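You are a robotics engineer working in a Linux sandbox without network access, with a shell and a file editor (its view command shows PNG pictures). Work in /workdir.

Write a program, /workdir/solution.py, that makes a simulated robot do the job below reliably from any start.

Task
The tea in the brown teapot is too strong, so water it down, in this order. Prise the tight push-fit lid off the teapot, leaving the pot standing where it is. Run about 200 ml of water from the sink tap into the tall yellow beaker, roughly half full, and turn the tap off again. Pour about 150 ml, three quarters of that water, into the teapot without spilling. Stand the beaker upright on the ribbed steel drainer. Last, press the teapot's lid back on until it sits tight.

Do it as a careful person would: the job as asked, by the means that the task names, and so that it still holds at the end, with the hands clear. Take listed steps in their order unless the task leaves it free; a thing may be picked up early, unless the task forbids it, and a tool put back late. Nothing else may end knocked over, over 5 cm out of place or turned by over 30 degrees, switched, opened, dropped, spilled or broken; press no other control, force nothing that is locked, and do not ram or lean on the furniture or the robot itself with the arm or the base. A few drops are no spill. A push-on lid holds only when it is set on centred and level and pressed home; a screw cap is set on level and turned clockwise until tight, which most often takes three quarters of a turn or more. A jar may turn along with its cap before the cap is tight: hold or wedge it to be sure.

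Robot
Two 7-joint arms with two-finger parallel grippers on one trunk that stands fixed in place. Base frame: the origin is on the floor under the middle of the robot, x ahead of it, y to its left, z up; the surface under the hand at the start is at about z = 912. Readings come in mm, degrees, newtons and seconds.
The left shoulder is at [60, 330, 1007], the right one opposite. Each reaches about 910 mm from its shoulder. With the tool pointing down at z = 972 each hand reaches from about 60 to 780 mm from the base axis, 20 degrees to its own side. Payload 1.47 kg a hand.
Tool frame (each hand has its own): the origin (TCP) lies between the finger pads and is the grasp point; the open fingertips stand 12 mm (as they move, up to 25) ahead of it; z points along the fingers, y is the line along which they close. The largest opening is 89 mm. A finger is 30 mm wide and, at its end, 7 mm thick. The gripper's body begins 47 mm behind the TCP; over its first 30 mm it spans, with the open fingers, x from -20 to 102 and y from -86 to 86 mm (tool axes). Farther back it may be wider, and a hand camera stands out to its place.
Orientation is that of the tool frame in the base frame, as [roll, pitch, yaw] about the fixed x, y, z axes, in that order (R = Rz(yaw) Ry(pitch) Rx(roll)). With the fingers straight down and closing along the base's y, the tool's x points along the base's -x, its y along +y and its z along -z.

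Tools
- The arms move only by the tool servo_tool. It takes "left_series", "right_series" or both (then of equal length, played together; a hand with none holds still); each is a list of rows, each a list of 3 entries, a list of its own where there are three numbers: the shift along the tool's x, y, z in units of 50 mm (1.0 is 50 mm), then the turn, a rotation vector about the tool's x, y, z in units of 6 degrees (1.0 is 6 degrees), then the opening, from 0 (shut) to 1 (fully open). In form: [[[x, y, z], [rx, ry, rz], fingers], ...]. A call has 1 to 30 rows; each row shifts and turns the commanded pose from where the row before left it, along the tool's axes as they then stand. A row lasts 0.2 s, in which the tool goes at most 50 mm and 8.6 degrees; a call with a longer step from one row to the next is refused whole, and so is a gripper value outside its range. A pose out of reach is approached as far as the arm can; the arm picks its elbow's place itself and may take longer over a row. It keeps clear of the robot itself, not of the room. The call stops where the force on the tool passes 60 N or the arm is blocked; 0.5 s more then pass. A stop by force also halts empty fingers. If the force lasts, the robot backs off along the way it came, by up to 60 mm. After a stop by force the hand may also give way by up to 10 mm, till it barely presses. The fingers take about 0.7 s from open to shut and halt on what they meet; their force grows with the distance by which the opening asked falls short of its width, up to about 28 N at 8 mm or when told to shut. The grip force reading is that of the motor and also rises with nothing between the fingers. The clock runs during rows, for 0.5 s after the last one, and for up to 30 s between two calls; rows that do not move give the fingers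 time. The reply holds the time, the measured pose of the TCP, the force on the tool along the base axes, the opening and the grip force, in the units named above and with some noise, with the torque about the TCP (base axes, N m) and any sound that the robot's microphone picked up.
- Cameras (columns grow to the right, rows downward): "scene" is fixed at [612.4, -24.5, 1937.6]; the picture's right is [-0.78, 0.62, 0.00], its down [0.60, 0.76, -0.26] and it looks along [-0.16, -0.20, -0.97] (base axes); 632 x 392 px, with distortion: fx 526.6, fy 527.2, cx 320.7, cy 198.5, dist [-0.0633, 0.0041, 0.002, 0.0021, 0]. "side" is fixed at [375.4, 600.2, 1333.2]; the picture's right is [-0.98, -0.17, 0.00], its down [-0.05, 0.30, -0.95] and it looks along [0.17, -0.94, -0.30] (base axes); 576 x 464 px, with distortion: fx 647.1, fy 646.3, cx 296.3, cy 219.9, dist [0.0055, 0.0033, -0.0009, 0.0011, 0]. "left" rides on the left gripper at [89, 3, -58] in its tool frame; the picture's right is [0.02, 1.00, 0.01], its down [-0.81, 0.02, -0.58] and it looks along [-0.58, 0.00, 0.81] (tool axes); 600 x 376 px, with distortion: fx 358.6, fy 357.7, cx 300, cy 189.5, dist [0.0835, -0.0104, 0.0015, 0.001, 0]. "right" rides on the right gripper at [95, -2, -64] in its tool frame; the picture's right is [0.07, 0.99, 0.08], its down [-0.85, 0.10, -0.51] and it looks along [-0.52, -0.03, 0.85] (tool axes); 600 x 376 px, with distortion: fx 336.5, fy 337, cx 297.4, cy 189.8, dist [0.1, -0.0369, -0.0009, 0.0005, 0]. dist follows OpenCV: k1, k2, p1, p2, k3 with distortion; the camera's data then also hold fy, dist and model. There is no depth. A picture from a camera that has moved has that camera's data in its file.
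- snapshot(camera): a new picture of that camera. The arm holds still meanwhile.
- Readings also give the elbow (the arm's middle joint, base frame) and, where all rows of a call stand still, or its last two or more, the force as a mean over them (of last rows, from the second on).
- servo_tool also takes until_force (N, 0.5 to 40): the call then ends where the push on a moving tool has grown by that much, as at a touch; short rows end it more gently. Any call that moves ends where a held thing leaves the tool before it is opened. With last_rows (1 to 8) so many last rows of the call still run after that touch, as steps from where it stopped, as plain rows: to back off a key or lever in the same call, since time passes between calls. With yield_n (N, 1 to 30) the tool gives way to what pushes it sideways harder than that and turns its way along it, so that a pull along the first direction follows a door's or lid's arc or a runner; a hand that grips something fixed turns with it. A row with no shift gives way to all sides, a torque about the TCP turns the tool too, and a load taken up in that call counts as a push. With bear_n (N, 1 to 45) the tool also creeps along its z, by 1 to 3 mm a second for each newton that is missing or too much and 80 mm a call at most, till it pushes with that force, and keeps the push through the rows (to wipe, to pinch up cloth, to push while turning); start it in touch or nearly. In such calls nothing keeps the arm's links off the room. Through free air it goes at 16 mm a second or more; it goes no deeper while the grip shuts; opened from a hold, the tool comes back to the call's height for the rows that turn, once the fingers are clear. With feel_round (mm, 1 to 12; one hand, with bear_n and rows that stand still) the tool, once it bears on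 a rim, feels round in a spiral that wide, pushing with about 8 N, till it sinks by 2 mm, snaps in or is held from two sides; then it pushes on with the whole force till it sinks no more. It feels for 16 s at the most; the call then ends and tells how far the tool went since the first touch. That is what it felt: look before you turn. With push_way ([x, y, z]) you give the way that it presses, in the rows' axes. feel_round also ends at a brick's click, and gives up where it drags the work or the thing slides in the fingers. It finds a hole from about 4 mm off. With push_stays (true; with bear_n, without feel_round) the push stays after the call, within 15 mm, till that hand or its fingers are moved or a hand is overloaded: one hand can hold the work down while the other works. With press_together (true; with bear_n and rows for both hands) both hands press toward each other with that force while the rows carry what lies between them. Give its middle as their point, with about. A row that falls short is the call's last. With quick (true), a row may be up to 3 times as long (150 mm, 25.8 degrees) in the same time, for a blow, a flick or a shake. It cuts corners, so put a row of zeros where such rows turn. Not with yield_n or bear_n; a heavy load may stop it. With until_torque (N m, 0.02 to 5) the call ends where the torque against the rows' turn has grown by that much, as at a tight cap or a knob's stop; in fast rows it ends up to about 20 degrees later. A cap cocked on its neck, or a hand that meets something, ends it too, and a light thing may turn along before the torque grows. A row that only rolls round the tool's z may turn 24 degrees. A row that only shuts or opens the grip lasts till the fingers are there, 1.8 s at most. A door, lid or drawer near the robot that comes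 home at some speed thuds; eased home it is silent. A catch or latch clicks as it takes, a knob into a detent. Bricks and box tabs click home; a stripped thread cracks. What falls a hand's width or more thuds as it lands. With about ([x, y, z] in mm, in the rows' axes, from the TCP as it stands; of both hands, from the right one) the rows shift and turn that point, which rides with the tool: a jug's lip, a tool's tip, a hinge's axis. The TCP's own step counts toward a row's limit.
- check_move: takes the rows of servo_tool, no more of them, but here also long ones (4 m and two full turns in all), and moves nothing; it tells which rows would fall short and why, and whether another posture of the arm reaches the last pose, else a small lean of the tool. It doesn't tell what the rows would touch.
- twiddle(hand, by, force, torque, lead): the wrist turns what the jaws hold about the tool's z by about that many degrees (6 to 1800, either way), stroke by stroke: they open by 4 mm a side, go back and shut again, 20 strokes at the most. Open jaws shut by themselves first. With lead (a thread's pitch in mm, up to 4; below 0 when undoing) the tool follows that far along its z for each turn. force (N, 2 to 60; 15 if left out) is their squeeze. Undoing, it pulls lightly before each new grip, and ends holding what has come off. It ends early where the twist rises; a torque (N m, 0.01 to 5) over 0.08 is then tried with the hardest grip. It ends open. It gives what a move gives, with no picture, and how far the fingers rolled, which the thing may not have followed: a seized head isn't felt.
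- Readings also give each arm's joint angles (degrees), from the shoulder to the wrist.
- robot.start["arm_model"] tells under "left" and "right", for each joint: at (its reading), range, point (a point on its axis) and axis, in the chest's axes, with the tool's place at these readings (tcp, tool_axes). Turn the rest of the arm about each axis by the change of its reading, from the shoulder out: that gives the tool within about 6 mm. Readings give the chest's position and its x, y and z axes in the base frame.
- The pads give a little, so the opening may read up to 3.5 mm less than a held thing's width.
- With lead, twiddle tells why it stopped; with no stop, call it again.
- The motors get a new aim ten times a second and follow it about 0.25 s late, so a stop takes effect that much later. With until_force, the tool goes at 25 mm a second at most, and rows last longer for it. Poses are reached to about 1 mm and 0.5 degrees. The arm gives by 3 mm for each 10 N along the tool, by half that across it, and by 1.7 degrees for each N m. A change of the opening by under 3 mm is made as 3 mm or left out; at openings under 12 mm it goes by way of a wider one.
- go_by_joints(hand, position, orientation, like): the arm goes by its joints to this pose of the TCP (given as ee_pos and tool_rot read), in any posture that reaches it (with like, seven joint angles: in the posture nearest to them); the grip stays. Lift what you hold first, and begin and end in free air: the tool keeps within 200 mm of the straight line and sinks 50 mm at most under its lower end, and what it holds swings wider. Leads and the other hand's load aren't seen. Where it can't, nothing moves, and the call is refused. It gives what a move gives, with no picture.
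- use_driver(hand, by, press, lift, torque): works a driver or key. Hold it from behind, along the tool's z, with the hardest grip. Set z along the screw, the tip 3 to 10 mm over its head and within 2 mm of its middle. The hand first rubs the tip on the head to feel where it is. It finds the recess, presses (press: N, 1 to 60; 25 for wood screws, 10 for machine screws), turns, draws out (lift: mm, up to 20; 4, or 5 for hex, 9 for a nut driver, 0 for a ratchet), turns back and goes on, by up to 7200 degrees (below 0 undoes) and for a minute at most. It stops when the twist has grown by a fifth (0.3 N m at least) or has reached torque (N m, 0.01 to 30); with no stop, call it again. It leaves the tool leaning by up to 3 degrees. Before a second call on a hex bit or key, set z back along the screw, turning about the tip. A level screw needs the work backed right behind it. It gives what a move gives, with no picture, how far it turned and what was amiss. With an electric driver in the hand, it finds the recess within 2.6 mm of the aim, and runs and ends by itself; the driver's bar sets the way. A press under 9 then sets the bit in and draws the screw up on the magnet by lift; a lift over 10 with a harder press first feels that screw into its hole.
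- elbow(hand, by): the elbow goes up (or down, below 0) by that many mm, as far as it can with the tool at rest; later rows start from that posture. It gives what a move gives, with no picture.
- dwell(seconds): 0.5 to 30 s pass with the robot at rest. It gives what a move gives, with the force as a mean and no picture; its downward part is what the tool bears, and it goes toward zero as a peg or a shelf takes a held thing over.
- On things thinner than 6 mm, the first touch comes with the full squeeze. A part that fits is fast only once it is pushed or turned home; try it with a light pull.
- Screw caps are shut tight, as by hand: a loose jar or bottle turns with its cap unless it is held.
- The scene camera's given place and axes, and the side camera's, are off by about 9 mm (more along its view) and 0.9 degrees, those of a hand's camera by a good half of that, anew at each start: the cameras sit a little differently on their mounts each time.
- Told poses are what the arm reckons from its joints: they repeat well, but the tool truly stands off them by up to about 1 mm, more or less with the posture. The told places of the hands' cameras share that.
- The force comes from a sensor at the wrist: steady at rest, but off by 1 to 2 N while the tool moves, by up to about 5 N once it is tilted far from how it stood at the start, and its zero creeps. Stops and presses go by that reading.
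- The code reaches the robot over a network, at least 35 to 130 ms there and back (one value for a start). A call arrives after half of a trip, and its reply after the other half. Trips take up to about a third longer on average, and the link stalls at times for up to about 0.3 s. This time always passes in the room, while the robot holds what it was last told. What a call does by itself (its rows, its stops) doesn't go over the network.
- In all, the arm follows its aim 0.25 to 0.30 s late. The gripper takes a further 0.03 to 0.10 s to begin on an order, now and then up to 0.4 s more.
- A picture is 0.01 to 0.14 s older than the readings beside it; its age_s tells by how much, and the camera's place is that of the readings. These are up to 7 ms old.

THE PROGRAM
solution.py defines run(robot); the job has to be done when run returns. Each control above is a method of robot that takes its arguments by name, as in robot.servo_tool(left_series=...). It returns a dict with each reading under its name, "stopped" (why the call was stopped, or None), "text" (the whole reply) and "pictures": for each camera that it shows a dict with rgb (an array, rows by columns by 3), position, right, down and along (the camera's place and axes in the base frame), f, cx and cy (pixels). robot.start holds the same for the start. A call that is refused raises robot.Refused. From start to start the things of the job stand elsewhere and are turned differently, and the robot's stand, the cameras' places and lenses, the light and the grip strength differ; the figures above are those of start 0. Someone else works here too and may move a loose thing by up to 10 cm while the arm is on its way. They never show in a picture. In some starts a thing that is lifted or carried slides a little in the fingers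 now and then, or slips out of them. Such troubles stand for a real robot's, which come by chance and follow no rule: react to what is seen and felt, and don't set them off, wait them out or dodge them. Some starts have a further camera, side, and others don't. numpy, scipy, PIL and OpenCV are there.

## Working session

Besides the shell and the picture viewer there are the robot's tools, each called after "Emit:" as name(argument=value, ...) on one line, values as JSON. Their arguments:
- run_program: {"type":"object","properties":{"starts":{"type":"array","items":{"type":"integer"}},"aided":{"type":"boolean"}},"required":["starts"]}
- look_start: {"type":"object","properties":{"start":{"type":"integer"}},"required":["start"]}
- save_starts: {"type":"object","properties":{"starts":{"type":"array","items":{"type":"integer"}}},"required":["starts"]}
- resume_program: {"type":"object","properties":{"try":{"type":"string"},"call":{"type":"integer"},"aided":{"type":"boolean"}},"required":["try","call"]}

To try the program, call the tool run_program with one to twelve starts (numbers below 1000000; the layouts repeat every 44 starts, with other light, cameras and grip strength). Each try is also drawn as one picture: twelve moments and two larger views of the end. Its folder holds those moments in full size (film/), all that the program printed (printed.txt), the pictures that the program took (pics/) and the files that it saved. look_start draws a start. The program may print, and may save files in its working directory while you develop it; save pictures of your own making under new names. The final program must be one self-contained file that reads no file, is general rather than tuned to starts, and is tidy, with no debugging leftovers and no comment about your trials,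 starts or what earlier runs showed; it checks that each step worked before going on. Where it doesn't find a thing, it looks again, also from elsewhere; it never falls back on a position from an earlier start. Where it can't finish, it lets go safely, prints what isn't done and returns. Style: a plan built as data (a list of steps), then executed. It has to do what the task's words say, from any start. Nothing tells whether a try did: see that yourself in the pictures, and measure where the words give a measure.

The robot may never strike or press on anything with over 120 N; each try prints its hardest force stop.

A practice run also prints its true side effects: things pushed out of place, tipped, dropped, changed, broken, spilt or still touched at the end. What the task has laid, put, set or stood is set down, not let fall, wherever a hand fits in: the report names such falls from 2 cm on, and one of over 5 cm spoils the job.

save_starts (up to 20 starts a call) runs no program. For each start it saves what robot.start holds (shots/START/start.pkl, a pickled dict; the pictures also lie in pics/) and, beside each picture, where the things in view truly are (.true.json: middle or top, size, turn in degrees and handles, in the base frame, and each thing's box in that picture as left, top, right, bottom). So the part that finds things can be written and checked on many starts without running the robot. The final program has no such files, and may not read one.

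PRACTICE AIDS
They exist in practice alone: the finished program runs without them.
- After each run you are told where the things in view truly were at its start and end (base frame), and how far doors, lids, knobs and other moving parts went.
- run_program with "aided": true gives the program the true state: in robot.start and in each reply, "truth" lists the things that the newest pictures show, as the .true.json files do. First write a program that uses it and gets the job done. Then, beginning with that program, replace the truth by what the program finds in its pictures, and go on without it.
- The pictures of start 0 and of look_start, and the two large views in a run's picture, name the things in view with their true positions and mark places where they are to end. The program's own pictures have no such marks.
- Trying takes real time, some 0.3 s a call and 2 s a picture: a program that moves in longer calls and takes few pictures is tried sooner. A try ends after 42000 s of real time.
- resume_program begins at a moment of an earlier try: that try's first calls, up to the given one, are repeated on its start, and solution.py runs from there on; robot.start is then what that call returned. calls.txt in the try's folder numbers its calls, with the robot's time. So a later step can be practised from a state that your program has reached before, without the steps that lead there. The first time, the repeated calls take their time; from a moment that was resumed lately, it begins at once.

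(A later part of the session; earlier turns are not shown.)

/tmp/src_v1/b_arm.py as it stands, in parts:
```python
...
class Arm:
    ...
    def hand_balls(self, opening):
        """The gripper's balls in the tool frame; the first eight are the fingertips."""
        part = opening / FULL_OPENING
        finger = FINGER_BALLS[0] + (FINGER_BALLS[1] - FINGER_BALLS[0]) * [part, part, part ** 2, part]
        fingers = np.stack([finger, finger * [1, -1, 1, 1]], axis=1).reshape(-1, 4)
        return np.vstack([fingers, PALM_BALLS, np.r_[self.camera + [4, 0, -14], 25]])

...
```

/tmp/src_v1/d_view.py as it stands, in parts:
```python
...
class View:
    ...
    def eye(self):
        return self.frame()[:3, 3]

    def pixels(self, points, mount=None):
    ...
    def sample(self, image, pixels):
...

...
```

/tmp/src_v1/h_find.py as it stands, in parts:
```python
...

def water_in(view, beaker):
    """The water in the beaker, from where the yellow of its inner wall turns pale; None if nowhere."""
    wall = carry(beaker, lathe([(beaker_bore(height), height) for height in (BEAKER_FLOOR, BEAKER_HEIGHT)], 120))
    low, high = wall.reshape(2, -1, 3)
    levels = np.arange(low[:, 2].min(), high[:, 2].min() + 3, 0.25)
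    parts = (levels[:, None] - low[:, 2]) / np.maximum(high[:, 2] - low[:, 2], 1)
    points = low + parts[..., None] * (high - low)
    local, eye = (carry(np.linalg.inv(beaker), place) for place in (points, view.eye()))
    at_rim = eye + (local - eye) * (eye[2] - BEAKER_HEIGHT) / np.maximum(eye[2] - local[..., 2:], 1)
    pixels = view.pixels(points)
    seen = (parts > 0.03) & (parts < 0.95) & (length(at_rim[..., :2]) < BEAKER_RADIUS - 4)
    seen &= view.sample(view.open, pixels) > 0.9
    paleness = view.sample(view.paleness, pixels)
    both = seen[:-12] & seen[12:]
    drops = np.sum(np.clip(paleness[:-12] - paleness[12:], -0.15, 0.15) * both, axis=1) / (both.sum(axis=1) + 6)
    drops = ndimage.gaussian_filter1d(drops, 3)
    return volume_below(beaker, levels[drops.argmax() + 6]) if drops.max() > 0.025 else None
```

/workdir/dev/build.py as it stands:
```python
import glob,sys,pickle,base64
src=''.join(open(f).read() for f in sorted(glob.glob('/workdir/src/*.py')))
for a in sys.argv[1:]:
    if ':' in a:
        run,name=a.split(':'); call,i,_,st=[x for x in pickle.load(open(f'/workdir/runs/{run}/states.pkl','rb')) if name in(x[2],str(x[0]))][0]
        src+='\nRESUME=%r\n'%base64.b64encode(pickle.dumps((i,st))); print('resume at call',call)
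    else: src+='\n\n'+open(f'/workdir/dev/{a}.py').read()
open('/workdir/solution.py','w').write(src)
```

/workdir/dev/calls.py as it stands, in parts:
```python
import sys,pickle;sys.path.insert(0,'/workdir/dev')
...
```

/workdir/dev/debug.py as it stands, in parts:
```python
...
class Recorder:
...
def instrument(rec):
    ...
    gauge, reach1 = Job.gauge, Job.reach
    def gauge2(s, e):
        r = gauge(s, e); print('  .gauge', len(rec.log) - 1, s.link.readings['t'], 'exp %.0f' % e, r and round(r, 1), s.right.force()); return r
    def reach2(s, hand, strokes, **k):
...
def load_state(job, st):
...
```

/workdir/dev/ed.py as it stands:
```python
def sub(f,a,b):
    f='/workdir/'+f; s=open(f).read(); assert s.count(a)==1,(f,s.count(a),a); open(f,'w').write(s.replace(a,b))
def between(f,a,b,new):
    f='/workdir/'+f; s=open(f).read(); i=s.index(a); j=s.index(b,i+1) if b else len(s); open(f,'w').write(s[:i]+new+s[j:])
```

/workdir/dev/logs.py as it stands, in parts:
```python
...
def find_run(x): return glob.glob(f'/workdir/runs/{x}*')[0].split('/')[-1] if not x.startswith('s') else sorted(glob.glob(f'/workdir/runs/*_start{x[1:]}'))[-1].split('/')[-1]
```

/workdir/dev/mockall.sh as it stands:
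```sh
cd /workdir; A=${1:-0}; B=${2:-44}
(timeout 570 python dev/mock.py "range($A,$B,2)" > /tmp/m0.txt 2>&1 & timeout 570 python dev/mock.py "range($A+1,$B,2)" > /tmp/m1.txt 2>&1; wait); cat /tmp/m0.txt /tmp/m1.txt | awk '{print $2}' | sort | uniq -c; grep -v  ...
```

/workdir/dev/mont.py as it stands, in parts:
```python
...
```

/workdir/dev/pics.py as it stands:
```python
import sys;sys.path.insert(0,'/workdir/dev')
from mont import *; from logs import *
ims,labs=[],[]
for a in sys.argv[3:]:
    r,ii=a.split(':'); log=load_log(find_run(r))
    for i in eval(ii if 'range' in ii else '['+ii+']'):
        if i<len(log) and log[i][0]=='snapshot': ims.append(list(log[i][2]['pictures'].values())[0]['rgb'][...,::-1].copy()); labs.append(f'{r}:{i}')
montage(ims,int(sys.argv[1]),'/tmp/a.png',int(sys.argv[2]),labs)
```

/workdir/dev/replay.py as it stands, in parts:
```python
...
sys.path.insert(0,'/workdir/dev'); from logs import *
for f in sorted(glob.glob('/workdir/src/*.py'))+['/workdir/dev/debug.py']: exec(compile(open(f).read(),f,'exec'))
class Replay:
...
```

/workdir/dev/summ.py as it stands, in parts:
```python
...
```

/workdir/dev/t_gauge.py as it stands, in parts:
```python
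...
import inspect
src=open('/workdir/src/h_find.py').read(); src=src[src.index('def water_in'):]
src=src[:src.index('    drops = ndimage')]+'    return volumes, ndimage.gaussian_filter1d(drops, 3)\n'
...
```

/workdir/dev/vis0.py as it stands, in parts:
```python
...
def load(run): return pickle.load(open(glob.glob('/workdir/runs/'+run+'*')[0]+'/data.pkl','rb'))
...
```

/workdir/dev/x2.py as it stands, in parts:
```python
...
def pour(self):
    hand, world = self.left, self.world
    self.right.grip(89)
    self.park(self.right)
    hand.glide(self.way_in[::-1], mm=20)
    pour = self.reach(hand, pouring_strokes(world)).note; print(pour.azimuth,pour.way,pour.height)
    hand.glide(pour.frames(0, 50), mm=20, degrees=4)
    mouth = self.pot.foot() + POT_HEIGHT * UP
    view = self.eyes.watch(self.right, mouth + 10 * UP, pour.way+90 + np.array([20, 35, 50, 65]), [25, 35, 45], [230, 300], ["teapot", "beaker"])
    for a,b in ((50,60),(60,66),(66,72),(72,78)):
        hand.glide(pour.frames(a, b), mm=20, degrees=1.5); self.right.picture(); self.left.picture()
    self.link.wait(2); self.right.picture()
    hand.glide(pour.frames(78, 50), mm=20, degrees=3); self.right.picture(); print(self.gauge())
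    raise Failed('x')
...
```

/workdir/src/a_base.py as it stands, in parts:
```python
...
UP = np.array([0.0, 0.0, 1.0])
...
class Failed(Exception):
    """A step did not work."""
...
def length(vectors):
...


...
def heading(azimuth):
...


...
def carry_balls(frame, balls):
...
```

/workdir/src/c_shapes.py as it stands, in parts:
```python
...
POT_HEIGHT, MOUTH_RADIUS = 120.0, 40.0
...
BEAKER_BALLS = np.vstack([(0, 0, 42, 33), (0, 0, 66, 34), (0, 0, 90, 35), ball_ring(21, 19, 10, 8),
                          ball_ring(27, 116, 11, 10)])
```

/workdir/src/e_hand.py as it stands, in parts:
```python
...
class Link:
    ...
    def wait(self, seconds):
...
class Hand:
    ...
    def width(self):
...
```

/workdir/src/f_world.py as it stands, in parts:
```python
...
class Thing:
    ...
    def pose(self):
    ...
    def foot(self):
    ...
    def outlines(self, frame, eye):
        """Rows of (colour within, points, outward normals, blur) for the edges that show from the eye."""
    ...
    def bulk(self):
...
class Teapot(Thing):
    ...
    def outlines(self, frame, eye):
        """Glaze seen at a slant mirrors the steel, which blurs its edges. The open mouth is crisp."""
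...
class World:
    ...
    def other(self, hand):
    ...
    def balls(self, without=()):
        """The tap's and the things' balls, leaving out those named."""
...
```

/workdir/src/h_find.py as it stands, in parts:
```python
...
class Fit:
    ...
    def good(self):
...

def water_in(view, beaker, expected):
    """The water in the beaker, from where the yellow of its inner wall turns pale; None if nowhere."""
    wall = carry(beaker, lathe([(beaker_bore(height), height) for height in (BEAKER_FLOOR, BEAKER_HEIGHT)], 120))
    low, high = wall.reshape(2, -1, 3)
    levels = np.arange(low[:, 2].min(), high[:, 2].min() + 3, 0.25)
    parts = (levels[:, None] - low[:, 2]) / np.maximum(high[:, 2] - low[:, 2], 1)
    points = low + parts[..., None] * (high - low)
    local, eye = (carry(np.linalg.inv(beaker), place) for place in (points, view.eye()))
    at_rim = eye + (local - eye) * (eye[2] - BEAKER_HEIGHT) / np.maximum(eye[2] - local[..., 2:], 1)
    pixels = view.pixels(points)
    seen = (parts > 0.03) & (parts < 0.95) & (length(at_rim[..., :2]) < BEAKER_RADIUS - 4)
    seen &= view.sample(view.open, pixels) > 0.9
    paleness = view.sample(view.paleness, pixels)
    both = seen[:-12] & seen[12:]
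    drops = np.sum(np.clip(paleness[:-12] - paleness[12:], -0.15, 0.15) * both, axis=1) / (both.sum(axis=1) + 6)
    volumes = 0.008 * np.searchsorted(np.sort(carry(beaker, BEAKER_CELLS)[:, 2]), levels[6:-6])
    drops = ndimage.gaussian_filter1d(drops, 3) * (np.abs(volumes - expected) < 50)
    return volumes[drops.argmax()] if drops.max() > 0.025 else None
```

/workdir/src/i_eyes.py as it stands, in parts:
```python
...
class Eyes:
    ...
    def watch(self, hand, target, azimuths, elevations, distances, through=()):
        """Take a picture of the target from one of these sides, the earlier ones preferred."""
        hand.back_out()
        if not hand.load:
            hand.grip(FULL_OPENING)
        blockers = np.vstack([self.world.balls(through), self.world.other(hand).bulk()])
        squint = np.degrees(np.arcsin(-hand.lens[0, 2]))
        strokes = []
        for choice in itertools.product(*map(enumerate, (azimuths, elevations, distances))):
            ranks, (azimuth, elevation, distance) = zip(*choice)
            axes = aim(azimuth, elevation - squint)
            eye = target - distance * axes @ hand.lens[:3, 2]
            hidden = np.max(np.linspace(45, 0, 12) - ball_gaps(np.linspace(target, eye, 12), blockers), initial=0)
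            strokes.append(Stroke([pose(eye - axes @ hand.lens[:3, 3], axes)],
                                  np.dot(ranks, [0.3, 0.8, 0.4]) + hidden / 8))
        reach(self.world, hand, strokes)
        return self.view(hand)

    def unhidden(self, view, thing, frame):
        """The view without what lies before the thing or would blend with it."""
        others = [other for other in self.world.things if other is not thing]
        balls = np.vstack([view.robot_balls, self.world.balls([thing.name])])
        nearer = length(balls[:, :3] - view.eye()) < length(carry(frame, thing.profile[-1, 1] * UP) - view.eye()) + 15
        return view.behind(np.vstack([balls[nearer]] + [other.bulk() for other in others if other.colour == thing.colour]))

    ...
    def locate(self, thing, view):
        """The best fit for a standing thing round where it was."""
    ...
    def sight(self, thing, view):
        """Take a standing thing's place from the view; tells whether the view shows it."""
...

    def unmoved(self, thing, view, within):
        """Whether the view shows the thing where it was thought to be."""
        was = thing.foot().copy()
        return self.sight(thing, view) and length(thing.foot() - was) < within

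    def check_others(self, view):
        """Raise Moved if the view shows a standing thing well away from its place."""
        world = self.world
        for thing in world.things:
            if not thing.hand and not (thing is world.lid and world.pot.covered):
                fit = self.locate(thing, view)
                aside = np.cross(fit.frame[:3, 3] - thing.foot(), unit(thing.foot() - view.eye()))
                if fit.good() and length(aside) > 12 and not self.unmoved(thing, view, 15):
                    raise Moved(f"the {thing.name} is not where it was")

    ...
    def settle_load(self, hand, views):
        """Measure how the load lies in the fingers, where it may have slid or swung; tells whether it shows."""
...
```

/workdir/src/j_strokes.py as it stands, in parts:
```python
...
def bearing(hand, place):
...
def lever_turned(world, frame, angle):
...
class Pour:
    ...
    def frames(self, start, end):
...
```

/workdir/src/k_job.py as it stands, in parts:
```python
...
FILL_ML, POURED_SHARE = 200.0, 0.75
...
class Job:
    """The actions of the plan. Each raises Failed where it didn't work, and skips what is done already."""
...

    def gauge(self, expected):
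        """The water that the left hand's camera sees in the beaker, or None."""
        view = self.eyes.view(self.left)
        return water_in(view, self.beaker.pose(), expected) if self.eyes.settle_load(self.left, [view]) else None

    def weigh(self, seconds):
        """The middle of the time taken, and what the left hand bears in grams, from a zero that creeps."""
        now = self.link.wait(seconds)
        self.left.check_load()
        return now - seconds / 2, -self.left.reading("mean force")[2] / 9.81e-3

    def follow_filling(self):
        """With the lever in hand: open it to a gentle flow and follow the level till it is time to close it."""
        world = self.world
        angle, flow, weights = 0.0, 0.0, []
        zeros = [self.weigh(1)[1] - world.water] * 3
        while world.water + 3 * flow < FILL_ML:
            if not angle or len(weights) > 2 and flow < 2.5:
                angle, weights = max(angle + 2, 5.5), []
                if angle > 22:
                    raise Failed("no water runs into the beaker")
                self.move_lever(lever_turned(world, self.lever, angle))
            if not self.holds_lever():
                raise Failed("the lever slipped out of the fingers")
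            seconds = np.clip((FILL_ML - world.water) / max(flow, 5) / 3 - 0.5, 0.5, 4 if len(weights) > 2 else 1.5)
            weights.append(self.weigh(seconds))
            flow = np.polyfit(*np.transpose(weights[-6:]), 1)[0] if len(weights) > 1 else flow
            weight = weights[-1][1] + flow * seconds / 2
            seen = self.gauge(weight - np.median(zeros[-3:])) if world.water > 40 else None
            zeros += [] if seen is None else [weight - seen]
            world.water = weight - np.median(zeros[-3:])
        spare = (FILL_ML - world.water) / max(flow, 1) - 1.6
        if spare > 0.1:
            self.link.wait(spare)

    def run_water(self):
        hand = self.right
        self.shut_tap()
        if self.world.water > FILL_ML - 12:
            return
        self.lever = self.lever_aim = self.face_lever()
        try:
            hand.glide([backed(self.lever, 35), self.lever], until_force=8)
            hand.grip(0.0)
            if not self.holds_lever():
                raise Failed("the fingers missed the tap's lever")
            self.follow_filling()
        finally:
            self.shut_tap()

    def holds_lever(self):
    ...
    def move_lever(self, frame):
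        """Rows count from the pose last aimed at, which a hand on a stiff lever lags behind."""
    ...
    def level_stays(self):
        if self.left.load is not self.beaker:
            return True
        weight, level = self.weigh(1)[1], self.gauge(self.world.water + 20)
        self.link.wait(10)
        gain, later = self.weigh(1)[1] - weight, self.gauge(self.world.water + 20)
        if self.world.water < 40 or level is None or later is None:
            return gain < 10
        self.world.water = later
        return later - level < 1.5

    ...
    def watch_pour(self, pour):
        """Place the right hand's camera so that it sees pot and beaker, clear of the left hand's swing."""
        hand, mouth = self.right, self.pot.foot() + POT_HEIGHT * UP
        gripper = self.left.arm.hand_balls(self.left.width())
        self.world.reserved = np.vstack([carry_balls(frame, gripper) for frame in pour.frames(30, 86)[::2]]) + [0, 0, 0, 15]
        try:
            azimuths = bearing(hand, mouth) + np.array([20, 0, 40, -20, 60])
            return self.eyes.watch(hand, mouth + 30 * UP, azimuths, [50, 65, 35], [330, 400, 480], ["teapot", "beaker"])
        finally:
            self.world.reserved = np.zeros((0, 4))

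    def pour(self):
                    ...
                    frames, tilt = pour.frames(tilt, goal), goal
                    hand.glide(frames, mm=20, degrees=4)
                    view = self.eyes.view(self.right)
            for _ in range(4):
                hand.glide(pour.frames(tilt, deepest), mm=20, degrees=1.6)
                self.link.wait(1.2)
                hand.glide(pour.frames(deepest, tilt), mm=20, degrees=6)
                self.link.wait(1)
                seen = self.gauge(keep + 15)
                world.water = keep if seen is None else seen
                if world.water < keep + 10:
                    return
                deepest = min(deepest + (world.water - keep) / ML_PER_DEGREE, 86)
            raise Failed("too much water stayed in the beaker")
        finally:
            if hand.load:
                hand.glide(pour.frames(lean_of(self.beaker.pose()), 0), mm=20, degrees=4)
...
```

```bash
cd /workdir && cat > /tmp/e.py <<'EOF'
from ed import *
sub('src/h_find.py','def water_in(view, beaker, expected):','def water_in(view, beaker):')
sub('src/h_find.py','''    drops = ndimage.gaussian_filter1d(drops, 3) * (np.abs(volumes - expected) < 50)
    return volumes[drops.argmax()] if drops.max() > 0.025 else None''','''    drops = ndimage.gaussian_filter1d(drops, 3)
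    return volumes[drops.argmax()] if drops.max() > 0.05 else None''')
between('src/k_job.py','    def gauge(self, expected):','    def weigh(','''    def gauge(self):
        """The water that the left hand's camera sees in the beaker, or None."""
        view = self.eyes.view(self.left)
        return water_in(view, self.beaker.pose()) if self.eyes.settle_load(self.left, [view]) else None

''')
between('src/k_job.py','    def follow_filling(self):','        spare = ','''    def follow_filling(self):
        """With the lever in hand: open it to a gentle flow and follow the level till it is time to close it.

        The weight stands in for the level where that doesn't show.
        """
        world = self.world
        angle, flow, weights, levels = 0.0, 0.0, [], []
        zero = self.weigh(1)[1] - world.water
        while world.water + 3 * flow < FILL_ML:
            if not angle or len(weights) > 2 and flow < 2.5:
                angle, weights, levels = max(angle + 2, 5.5), [], []
                if angle > 22:
                    raise Failed("no water runs into the beaker")
                self.move_lever(lever_turned(world, self.lever, angle))
            if not self.holds_lever():
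                raise Failed("the lever slipped out of the fingers")
            seconds = np.clip((FILL_ML - world.water) / max(flow, 5) / 3 - 0.5, 0.5, 4 if len(weights) > 2 else 1.5)
            weights.append(self.weigh(seconds))
            seen = self.gauge()
            levels += [] if seen is None else [(self.link.readings["t"], seen)]
            history = levels if len(levels) > 1 else weights
            flow = np.polyfit(*np.transpose(history[-5:]), 1)[0] if len(history) > 1 else flow
            weight = weights[-1][1] + flow * seconds / 2
            zero = zero if seen is None else weight - seen
            world.water = weight - zero
''')
between('src/k_job.py','        weight, level = self.weigh(1)[1], self.gauge(','            return gain < 10','''        weight, level = self.weigh(1)[1], self.gauge()
        self.link.wait(10)
        gain, later = self.weigh(1)[1] - weight, self.gauge()
        if level is None or later is None:
''')
sub('src/k_job.py','self.gauge(keep + 15)','self.gauge()')
sub('dev/debug.py',"""    def gauge2(s, e):
        r = gauge(s, e); print('  .gauge', len(rec.log) - 1, s.link.readings['t'], 'exp %.0f' % e,""","""    def gauge2(s):
        r = gauge(s); print('  .gauge', len(rec.log) - 1, s.link.readings['t'], 'exp %.0f' % s.world.water,""")
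EOF
PYTHONPATH=dev python /tmp/e.py; grep -n "gauge" dev/mock*.py dev/summ.py; cut -c1-170 runs/032_start26/trace.txt | sed -n 1,50p
```

```text
dev/mock.py:63:    Job.gauge=lambda s,*a:50. if 'pour' in [f.name for f in traceback.extract_stack()] else 200.
dev/summ.py:6:    print(d.split('_')[-1],'water',w,'touches',sum('touch_pot' in l for l in L),'unseen',[l.split()[1]+l.split()[2][0] for l in L if l.startswith('  .sight') and 'False' in l and int(l.split()[1])>6],'noload',[l.split()[1]+l.split()[2][0] for l in L if l.startswith('  .load') and 'False' in l],'nogauge',sum(l.startswith('  .gauge') and 'None' in l for l in L))
== 0 survey 0.0 water 0
  #posture 2 [-28.6 -64.   16.  138.6  71.1  62.8 -60.2] [93.6, -53.8, -20.9, 117.2, 119.0, -58.7, -138.1]
  .sight 6 beaker left True [ 589.1 -216.6  910.7] stand 0 (array([11.1,  3.4, -4.8]), 0)
  .sight 6 beaker right True [ 586.6 -219.7  911.7] stand 0 (array([ 8.6,  0.3, -3.8]), 0)
  .sight 6 beaker left True [ 585.4 -222.   910.9] stand 0 (array([ 7.4, -2. , -4.6]), 0)
  .sight 6 beaker right True [ 583.4 -220.6  912.1] stand 0 (array([ 5.4, -0.6, -3.4]), 0)
  .sight 6 teapot left True [ 406.6 -150.5  912.3] stand 1 (array([ 4.1, -1.7, -3.7]), 0)
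  .sight 6 teapot right True [ 404.2 -147.8  913.5] stand 1 (array([ 1.7,  0.9, -2.5]), 0)
  .sight 6 teapot left True [ 402.5 -149.9  916.8] stand 1 (array([-0.1, -1.2,  0.8]), 0)
  .sight 6 teapot right True [ 401.  -149.5  917.6] stand 1 (array([-1.5, -0.8,  1.6]), 0)
== 6 look_closer 12.0 water 0
  .sight 11 beaker left True [ 579.8 -220.7  915.9] stand 0 (array([ 1.8, -0.7,  0.4]), 0)
  .sight 16 beaker right True [ 578.8 -220.6  916.1] stand 0 (array([ 0.8, -0.6,  0.6]), 0)
== 16 prise_lid_off 29.6 water 0
  .sight 18 teapot right True [ 403.4 -148.7  914.7] stand 1 (array([ 0.9,  0. , -1.3]), 0)
  .reach 20 right [28.  0.]
  .sight 21 teapot right True [ 403.4 -148.7  914.7] stand 1 (array([ 0.9,  0. , -1.3]), 0)
  .sight 23 teapot right True [ 403.4 -148.7  914.8] stand 1 (array([ 0.9,  0.1, -1.2]), 0)
  # 25 ['grasp_knob'] servo_tool right  pop [-0.2, 0.0, 0.2]
  .sight 28 teapot right True [ 402.7 -150.4  914.8] stand 2 (array([ 0.2, -0.7, -1.2]), 0)
== 28 lay_lid_down 46.6 water 0
  .reach 29 right [600. -86. 915.  24.]
  .load 30 lid 1 True [-1.7  2.  50.9] -179.5 lean 1.0 (array([ 1.2, -2.4, -3.9]), 0)
prise the lid off the teapot: the lid slid in the fingers
== 30 prise_lid_off 48.7 water 0
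== 30 lay_lid_down 48.7 water 0
  .reach 31 right [577. -86. 915.  25.]
  .load 32 lid 1 True [-0.9  2.3 49. ] -178.5 lean 0.8 (array([ 0.7, -1.5, -3.6]), 1)
  .sight 32 teapot right True [ 506.1 -127.8  914.8] stand 3 (array([103.5,  21.9,  -1.2]), 0)
prise the lid off the teapot: the teapot is not where it was
== 32 prise_lid_off 49.9 water 0
== 32 lay_lid_down 49.9 water 0
  .reach 33 right [ 414. -258.  915.  -18.]
  .load 34 lid 1 True [ 1.9  0.3 46.4] -177.4 lean 1.4 (array([ 2.2, -1.6,  0. ]), 2)
  .sight 34 teapot right True [ 400.9 -149.1  914.8] stand 4 (array([-1.7,  0.6, -1.2]), 0)
prise the lid off the teapot: the teapot is not where it was
== 34 prise_lid_off 53.2 water 0
== 34 lay_lid_down 53.2 water 0
  .reach 35 right [577. -86. 915.  25.]
  .load 36 lid 1 True [-0.8  3.5 49.5] -177.5 lean 0.8 (array([ 1. , -2.5, -2.6]), 3)
  .sight 36 teapot right True [ 502.8 -139.2  914.8] stand 5 (array([100.3,  10.6,  -1.2]), 0)
prise the lid off the teapot: the teapot is not where it was
== 36 prise_lid_off 56.4 water 0
== 36 lay_lid_down 56.4 water 0
  .reach 37 right [ 414. -258.  915.  -18.]
  .load 38 lid 1 True [ 2.3  0.8 44.2] -177.6 lean 0.6 (array([ 3.4, -2. ,  2.4]), 3)
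  .sight 38 teapot right True [ 400.2 -148.5  914.8] stand 6 (array([-2.3,  1.2, -1.2]), 0)
prise the lid off the teapot: the teapot is not where it was
  .reach 39 right [577. -86. 915.  25.]
  .load 40 lid 1 True [-0.5  4.  47.3] -177.3 lean 1.1 (array([ 1.5, -3.8, -0.7]), 2)
```

```bash
cd /workdir && python dev/pics.py 3 520 s26:23,28,30,32,34,36
```

```text
(no output)
```

View /tmp/a.png

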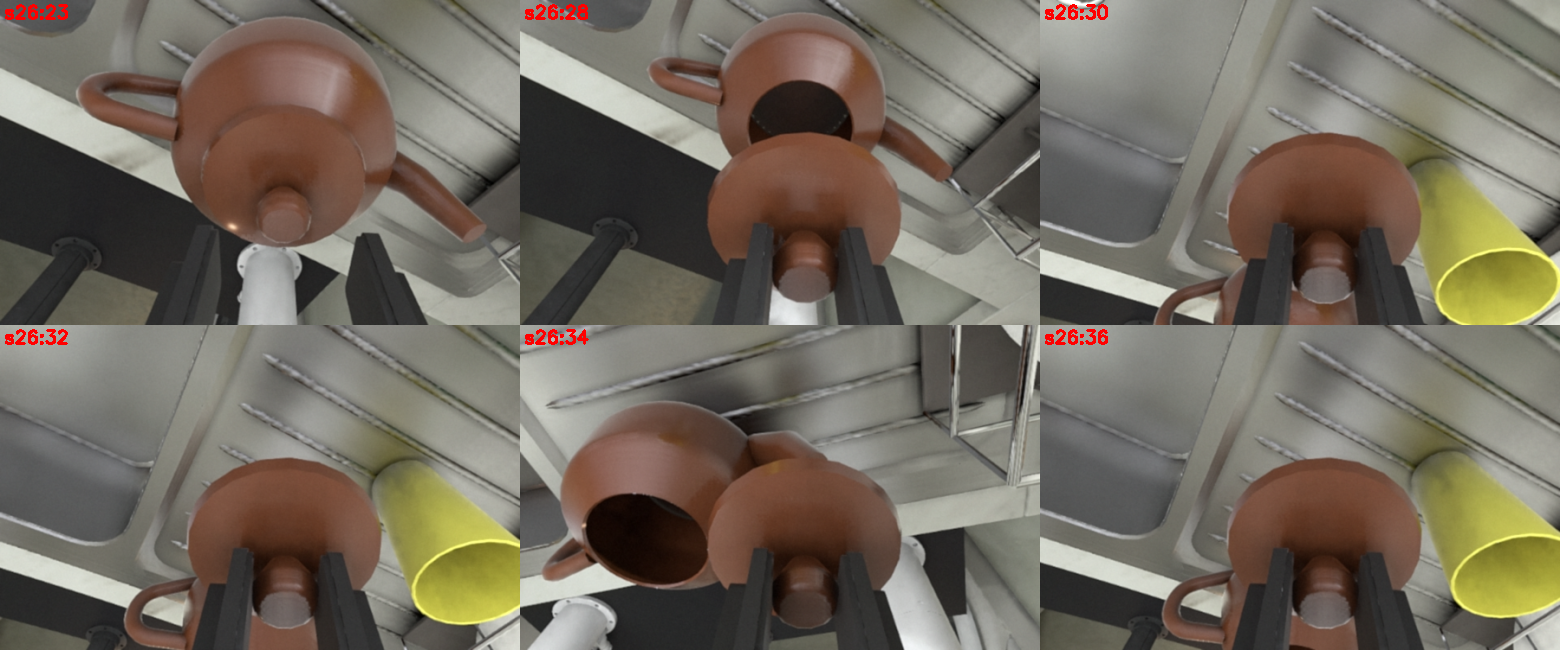

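```bash
cd /workdir && python dev/calls.py s26 "range(22,42)" "teapot lid"; cat runs/032_start26/printed.txt | head
```

```text
22 servo r 38.7 [402.7, -148.6, 1110.0] [-0.2, 0.0, 0.4] 48.4   ('teapot lid', [402, -148, 1052], 0)
23 snaps r None None None None   ('teapot lid', [402, -148, 1052], 0)
24 servo r 40.9 [404.1, -148.4, 1074.1] [-0.2, 0.0, 0.2] 48.4   ('teapot lid', [402, -148, 1052], 0)
25 servo r 42.7 [404.1, -148.6, 1073.8] [-0.2, 0.0, 0.2] 25.3 pop  ('teapot lid', [403, -149, 1051], 0)
26 servo r 44.9 [403.9, -148.7, 1085.7] [0.0, -0.3, -1.0] 25.3   ('teapot lid', [403, -149, 1056], 0)
27 servo r 46.6 [403.9, -149.2, 1175.9] [-0.1, -0.1, -0.9] 25.3   ('teapot lid', [403, -150, 1146], 0)
28 snaps r None None None None   ('teapot lid', [403, -150, 1147], 0)
29 servo r 48.7 [600.8, -84.9, 1117.0] [0.3, -0.1, -0.6] 25.3   ('teapot lid', [600, -85, 1088], 0)
30 snaps r None None None None   ('teapot lid', [599, -85, 1087], 0)
31 servo r 49.9 [578.5, -85.1, 1123.4] [0.6, -0.4, -1.8] 25.3   ('teapot lid', [577, -86, 1094], 1)
32 snaps r None None None None   ('teapot lid', [577, -86, 1095], 1)
33 servo r 53.2 [415.7, -255.5, 1124.4] [-0.2, 0.0, -1.0] 25.3   ('teapot lid', [414, -254, 1095], 2)
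34 snaps r None None None None   ('teapot lid', [414, -254, 1095], 2)
35 servo r 56.4 [577.4, -87.4, 1121.8] [0.0, -0.4, -1.0] 25.3   ('teapot lid', [575, -88, 1092], 3)
36 snaps r None None None None   ('teapot lid', [575, -89, 1092], 3)
37 servo r 59.2 [417.1, -256.6, 1123.7] [-0.2, 0.1, -1.1] 25.3   ('teapot lid', [414, -255, 1094], 3)
38 snaps r None None None None   ('teapot lid', [414, -255, 1094], 3)
39 servo r 62.5 [576.2, -86.5, 1119.5] [0.1, 0.0, -1.0] 25.3   ('teapot lid', [574, -87, 1090], 2)
40 snaps r None None None None   ('teapot lid', [574, -87, 1090], 2)
41 servo r 65.9 [418.3, -254.4, 1121.5] [0.0, 0.0, -1.2] 25.3   ('teapot lid', [416, -252, 1092], 9)
```

```bash
cd /workdir && cat dev/t_sight.py; grep -n -A14 "pour" runs/032_start20/trace.txt | cut -c1-150 | head -30; python dev/pics.py 3 520 s20:109,120 s21:100 2>&1 | tail -1
```

```text
# re-run the sightings of a recorded try with the present code
import sys; sys.path.insert(0,'/workdir/dev')
from replay import *
import re as _re
for r in sys.argv[1:]:
    rp=Replay(r); job=Job(rp); sts=pickle.load(open(f'/workdir/runs/{find_run(r)}/states.pkl','rb'))
    for line in open(f'/workdir/runs/{find_run(r)}/trace.txt'):
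        m=_re.match(r'  .sight (\d+) teapot (\w+) (\w+)',line)
        if not m or int(m[1])<14: continue
        i=int(m[1]); st=[s for s in sts if s[0]<i][-1]
        if st[2] not in('prise_lid_off',) or i>36: continue
        for t in job.world.things: t.hand=None
        job.left.load=job.right.load=None
        load_state(job,st[3]); job.link.readings.update(rp.old[i][2]); rep=rp.old[i][2]
        h=job.left if m[2]=='left' else job.right
        v=job.eyes.view(h,rep['pictures'][h.name]); fit=job.eyes.locate(job.pot,v); ok=job.eyes.sight(job.pot,v)
        t={t['name']:t for t in rep['truth']}['teapot']; foot=np.array(t['centre'])+2.3*heading(t['yaw'])-61*UP
        print(r,i,m[3],ok,len(fit.points),round(fit.share,2),fit.frame[:3,3]-foot,job.pot.foot()-foot)
64:== 98 pour 168.6 water 198
65-  .sight 101 teapot right True [ 733.9 -210.3  914. ] stand 2 (array([1.2, 1.4, 1. ]), 2)
66-  .reach 104 left [-30.  65.  44.]
67-  .sight 106 teapot right True [ 734.1 -209.7  914.2] stand 2 (array([1.4, 2. , 1.2]), 2)
68-  .load 107 beaker 2 True [-72.3  -0.9  21.3] 103.7 lean 2.2 (array([-0.9,  0.1,  2.8]), 2)
69-  .sight 109 teapot right False [ 734.1 -209.7  914.2] stand None (array([1.4, 2. , 1.2]), 2)
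70:pour three quarters of the water into the teapot: the teapot is not where it was
71-== 110 pick_beaker_up 193.2 water 198
72:== 110 pour 193.2 water 198
73-  .sight 113 teapot right True [ 733.1 -210.3  913.9] stand 2 (array([0.4, 1.4, 0.9]), 2)
74-  .reach 115 left [-30.  65.  44.]
75-  .sight 117 teapot right True [ 733.1 -209.8  914.1] stand 2 (array([0.3, 1.9, 1.1]), 2)
76-  .load 118 beaker 2 True [-72.5  -1.5  20.7] 103.6 lean 0.5 (array([-1.5,  1. ,  3.5]), 0)
77-  .sight 120 teapot right False [ 733.1 -209.8  914.1] stand None (array([0.3, 1.9, 1.1]), 2)
78:pour three quarters of the water into the teapot: the teapot is not where it was
79-== 121 pick_beaker_up 210.6 water 198
80:== 121 pour 210.6 water 198
81-  .sight 124 teapot right True [ 732.4 -210.1  913.9] stand 2 (array([-0.3,  1.6,  0.9]), 2)
82-  .reach 126 left [-30.  65.  44.]
83-  .sight 128 teapot right True [ 732.4 -209.7  914. ] stand 2 (array([-0.3,  1.9,  1. ]), 2)
84-  .load 129 beaker 2 True [-72.1  -1.   21.1] 103.9 lean 0.3 (array([-1.1,  0.4,  3.6]), 0)
85-  .sight 131 teapot right False [ 732.4 -209.7  914. ] stand None (array([-0.3,  1.9,  1. ]), 2)
86:pour three quarters of the water into the teapot: the teapot is not where it was
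87-== 132 pick_beaker_up 227.8 water 198
88:== 132 pour 227.8 water 198
89-  .sight 135 teapot right True [ 732.2 -209.7  914. ] stand 2 (array([-0.5,  1.9,  1. ]), 2)
90-  .reach 137 left [-30.  65.  44.]
91-  .sight 139 teapot right True [ 732.1 -209.5  914. ] stand 2 (array([-0.6,  2.2,  1. ]), 2)
92-  .load 140 beaker 2 True [-72.4  -1.3  21. ] 103.9 lean 0.2 (array([-2. ,  0.1,  3.3]), 1)
93-  .sight 142 teapot right False [ 732.1 -209.5  914. ] stand None (array([-0.6,  2.2,  1. ]), 2)
```

```bash
cd /workdir && python dev/pics.py 3 520 s20:101,106,109
```

```text
(no output)
```

View /tmp/a.png

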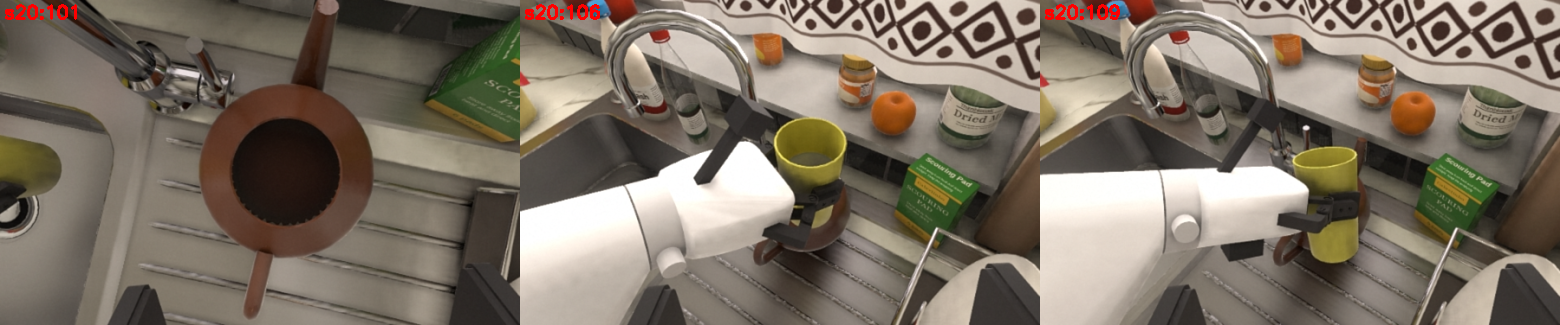

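```bash
cd /workdir && cat > /tmp/e.py <<'EOF'
from ed import *
sub('src/i_eyes.py','''        blockers = np.vstack([self.world.balls(through), self.world.other(hand).bulk()])''','''        blockers = np.vstack([self.world.balls(through), self.world.reserved, self.world.other(hand).bulk()])''')
sub('src/i_eyes.py','''        others = [other for other in self.world.things if other is not thing]
''','''        alike = [other.bulk() + [0, 0, 0, 7] for other in self.world.things
                 if other is not thing and other.colour == thing.colour and not (thing is self.world.pot and thing.covered)]
''')
sub('src/i_eyes.py','''np.vstack([balls[nearer]] + [other.bulk() for other in others if other.colour == thing.colour])''','''np.vstack([balls[nearer], *alike])''')
between('src/i_eyes.py','    def unmoved(','    def check_others','''    def hidden(self, thing, view):
        """Whether too little of the thing's outline could show in the view."""
        points = np.vstack([row[1] for row in thing.outlines(thing.frame, view.eye())])
        return view.sample(self.unhidden(view, thing, thing.frame).open, view.pixels(points)).sum() < 35

    def unmoved(self, thing, view, within):
        """Whether the view agrees with where the thing was thought to be."""
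        was = thing.foot().copy()
        return length(thing.foot() - was) < within if self.sight(thing, view) else self.hidden(thing, view)

''')
between('src/k_job.py','        hand, mouth = self.right, self.pot.foot() + POT_HEIGHT','        finally:','''        hand, middle = self.right, self.pot.foot() + 80 * UP
        gripper, beaker = self.left.arm.hand_balls(self.left.width()), carry_balls(self.beaker.frame, BEAKER_BALLS)
        swing = [carry_balls(frame, balls) for balls, tilts in ((gripper, (30, 86)), (beaker, (0, 50)))
                 for frame in pour.frames(*tilts)[::2]]
        self.world.reserved = np.vstack(swing) + [0, 0, 0, 15]
        try:
            azimuths = bearing(hand, middle) + np.array([20, 0, 40, -20, 60, -40])
            return self.eyes.watch(hand, middle, azimuths, [50, 35, 65], [350, 420, 500], ["teapot"])
''')
EOF
PYTHONPATH=dev python /tmp/e.py; grep -n "def unhidden" -A12 src/i_eyes.py
cat > dev/t_held.py <<'EOF'
# the pot's fits in recorded views with the lid in hand
import sys; sys.path.insert(0,'/workdir/dev')
from replay import *
for r in sys.argv[1:]:
    rp=Replay(r); job=Job(rp); sts=pickle.load(open(f'/workdir/runs/{find_run(r)}/states.pkl','rb')); out=[]; last=None
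    for i,(n,k,rep,who) in enumerate(rp.old):
        if n!='snapshot' or k['camera']!='right' or not who or who[0] not in('lay_lid_down','press_lid_on'): continue
        st=[s for s in sts if s[0]<i][-1]
        if st is not last:
            for t in job.world.things: t.hand=None
            job.left.load=job.right.load=None
            load_state(job,copy.deepcopy(st[3])); last=st
        [job.link.readings.update(x[2]) for x in rp.old[:i+1] if not isinstance(x[2],str)]; h=job.right
        if h.width()>35 or not h.load: continue
        T={}; [T.update({t['name']:t for t in x[2].get('truth') or []}) for x in rp.old[:i+1] if not isinstance(x[2],str)]; t=T['teapot']; foot=np.array(t['centre'])+2.3*heading(t['yaw'])-61*UP
        v=job.eyes.view(h,rep['pictures'][h.name])
        if 'confirm_load' in who: job.eyes.settle_load(h,[v])
        fit=job.eyes.locate(job.pot,v)
        out.append(f"{who[0][0]}{i}:{len(fit.points)}/{fit.share:.1f}"+(f" e{length((fit.frame[:3,3]-foot)[:2]):.0f}" if fit.good() else '')+('H' if job.eyes.hidden(job.pot,v) else ''))
    print(r,', '.join(out[:9]))
EOF
python dev/t_held.py s26 s24 s16 s19 s20 s21 s23 s25 s27 s28 s29 s30 s11 s14 s15 s18 s22 s36 s8 s9
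```

```text
44:    def unhidden(self, view, thing, frame):
45-        """The view without what lies before the thing or would blend with it."""
46-        alike = [other.bulk() + [0, 0, 0, 7] for other in self.world.things
47-                 if other is not thing and other.colour == thing.colour and not (thing is self.world.pot and thing.covered)]
48-        balls = np.vstack([view.robot_balls, self.world.balls([thing.name])])
49-        nearer = length(balls[:, :3] - view.eye()) < length(carry(frame, thing.profile[-1, 1] * UP) - view.eye()) + 15
50-        return view.behind(np.vstack([balls[nearer], *alike]))
51-
52-    def search(self, thing, views):
53-        """Look for a standing thing all over the drainer."""
54-        centre = carry(self.world.sink, [np.mean(FREE_DRAINER[:2]), np.mean(FREE_DRAINER[2:]), 0])
55-        clear = [self.unhidden(view, thing, pose(centre)) for view in views]
56-        was = thing.frame
s26 l30:2/0.5H, l32:0/0.0H, l34:51/0.5 e5, l36:0/0.0H, l38:53/0.5 e4, l40:0/0.0H, l42:52/0.6 e5
s24 l33:33/0.6 e2, l35:8/0.4H, l38:4/1.0H, l40:0/0.0H, p147:86/0.7 e10, p149:63/0.8 e0, p151:61/0.8 e1
s16 l28:30/1.0 e9H, l30:1/0.1H, p130:60/0.9 e6, p132:70/0.9 e2, p134:58/0.8 e2
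s19 l31:34/0.6 e3, l33:1/0.0H, p227:77/0.6 e7, p229:59/0.8 e2, p231:53/0.8 e2
s20 l27:46/0.7 e8, l29:1/0.1H
s21 l27:47/0.8 e5, l29:0/0.0H, p132:66/0.6 e6, p134:64/0.8 e1, p136:60/0.9 e1
s23 l27:14/0.6H, l29:13/0.7H, l31:0/0.0H, p139:64/0.7 e6, p141:58/0.8 e0, p143:57/1.0 e1
s25 l28:31/0.5 e6, l30:0/0.0H, p149:68/0.7 e7, p151:52/0.7 e2, p153:53/0.9 e2
s27 l27:27/0.8 e3, l29:0/0.0H, p125:66/0.7 e9, p127:29/0.8 e3, p129:36/0.9 e1
s28 l32:13/0.4, l34:0/0.0H, p167:89/0.7 e8, p169:74/0.9 e1, p171:68/0.9 e2
s29 l30:19/0.4, l32:2/0.1H, p129:80/0.9 e10, p131:64/0.8 e1, p133:56/0.8 e0
s30 l30:50/0.8 e6, l32:6/0.4H, p136:48/0.8 e3, p138:34/0.8 e3, p140:35/0.9 e3
s11 l28:43/0.6 e10, l30:1/0.1H, p143:77/0.8 e10, p145:68/0.8 e1, p147:69/1.0 e1
s14 l28:0/0.0H, l30:0/0.0H, p125:33/0.6 e5, p127:74/0.8 e1, p129:71/0.9 e1
s15 l31:50/0.6 e8, l33:1/0.0H, p133:73/0.6 e6, p135:35/0.8 e2, p137:34/0.8 e2
s18 l27:59/0.7 e4, l29:10/0.4H, p128:75/0.6 e8, p130:55/0.9 e0, p132:37/0.8 e2
s22 l27:12/0.7H, l29:0/0.0H, p128:80/0.6 e3, p130:65/0.8 e2, p132:55/0.8 e2
s36 l28:32/0.5 e12, l30:1/0.0H, p154:63/0.8 e12, p156:63/0.9 e2, p158:60/1.0 e1, p209:68/0.9 e11, p211:69/0.8 e11, p213:62/0.9 e2, p215:53/0.9 e1
s8 l29:0/0.0H, l31:0/0.0H, p126:62/0.8 e10, p128:60/0.9 e1, p130:50/0.9 e1
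s9 l29:18/0.6H, l31:0/0.0H, p128:64/0.7 e6, p130:30/0.9 e2, p132:33/0.9 e1
```

```bash
cd /workdir && cat > /tmp/e.py <<'EOF'
from ed import *
between('src/i_eyes.py','        alike = [other','        balls = np.vstack([view.robot_balls','''        alike = [other.bulk() + [0, 0, 0, 7 if other.hand else 0] for other in self.world.things
                 if other is not thing and other.colour == thing.colour]
''')
EOF
PYTHONPATH=dev python /tmp/e.py; bash dev/mockall.sh
```

```text
      3 FAIL
     41 ok
/tmp/m0.txt:4 FAIL run_water ['shut_tap', 'back_out']: the right hand did not get there: it fell short t101 c51 p19 sw9 wet0 cpu3 approach_be[-90,15]0.6 face_lever[48,38]3.8
/tmp/m0.txt:42 FAIL run_water ['shut_tap', 'back_out']: the right hand did not get there: it fell short t103 c52 p19 sw14 wet0 cpu4 approach_be[0,15]0.3 face_lever[42,38]3.2
/tmp/m1.txt:15 FAIL run_water ['shut_tap', 'back_out']: the right hand did not get there: it fell short t118 c57 p19 sw10 wet0 cpu5 approach_be[-15,15]1.1 face_lever[48,38]2.7
```

```bash
cd /workdir && python dev/build.py debug && python -c "import ast;ast.parse(open('solution.py').read())"
```

```text
(no output)
```

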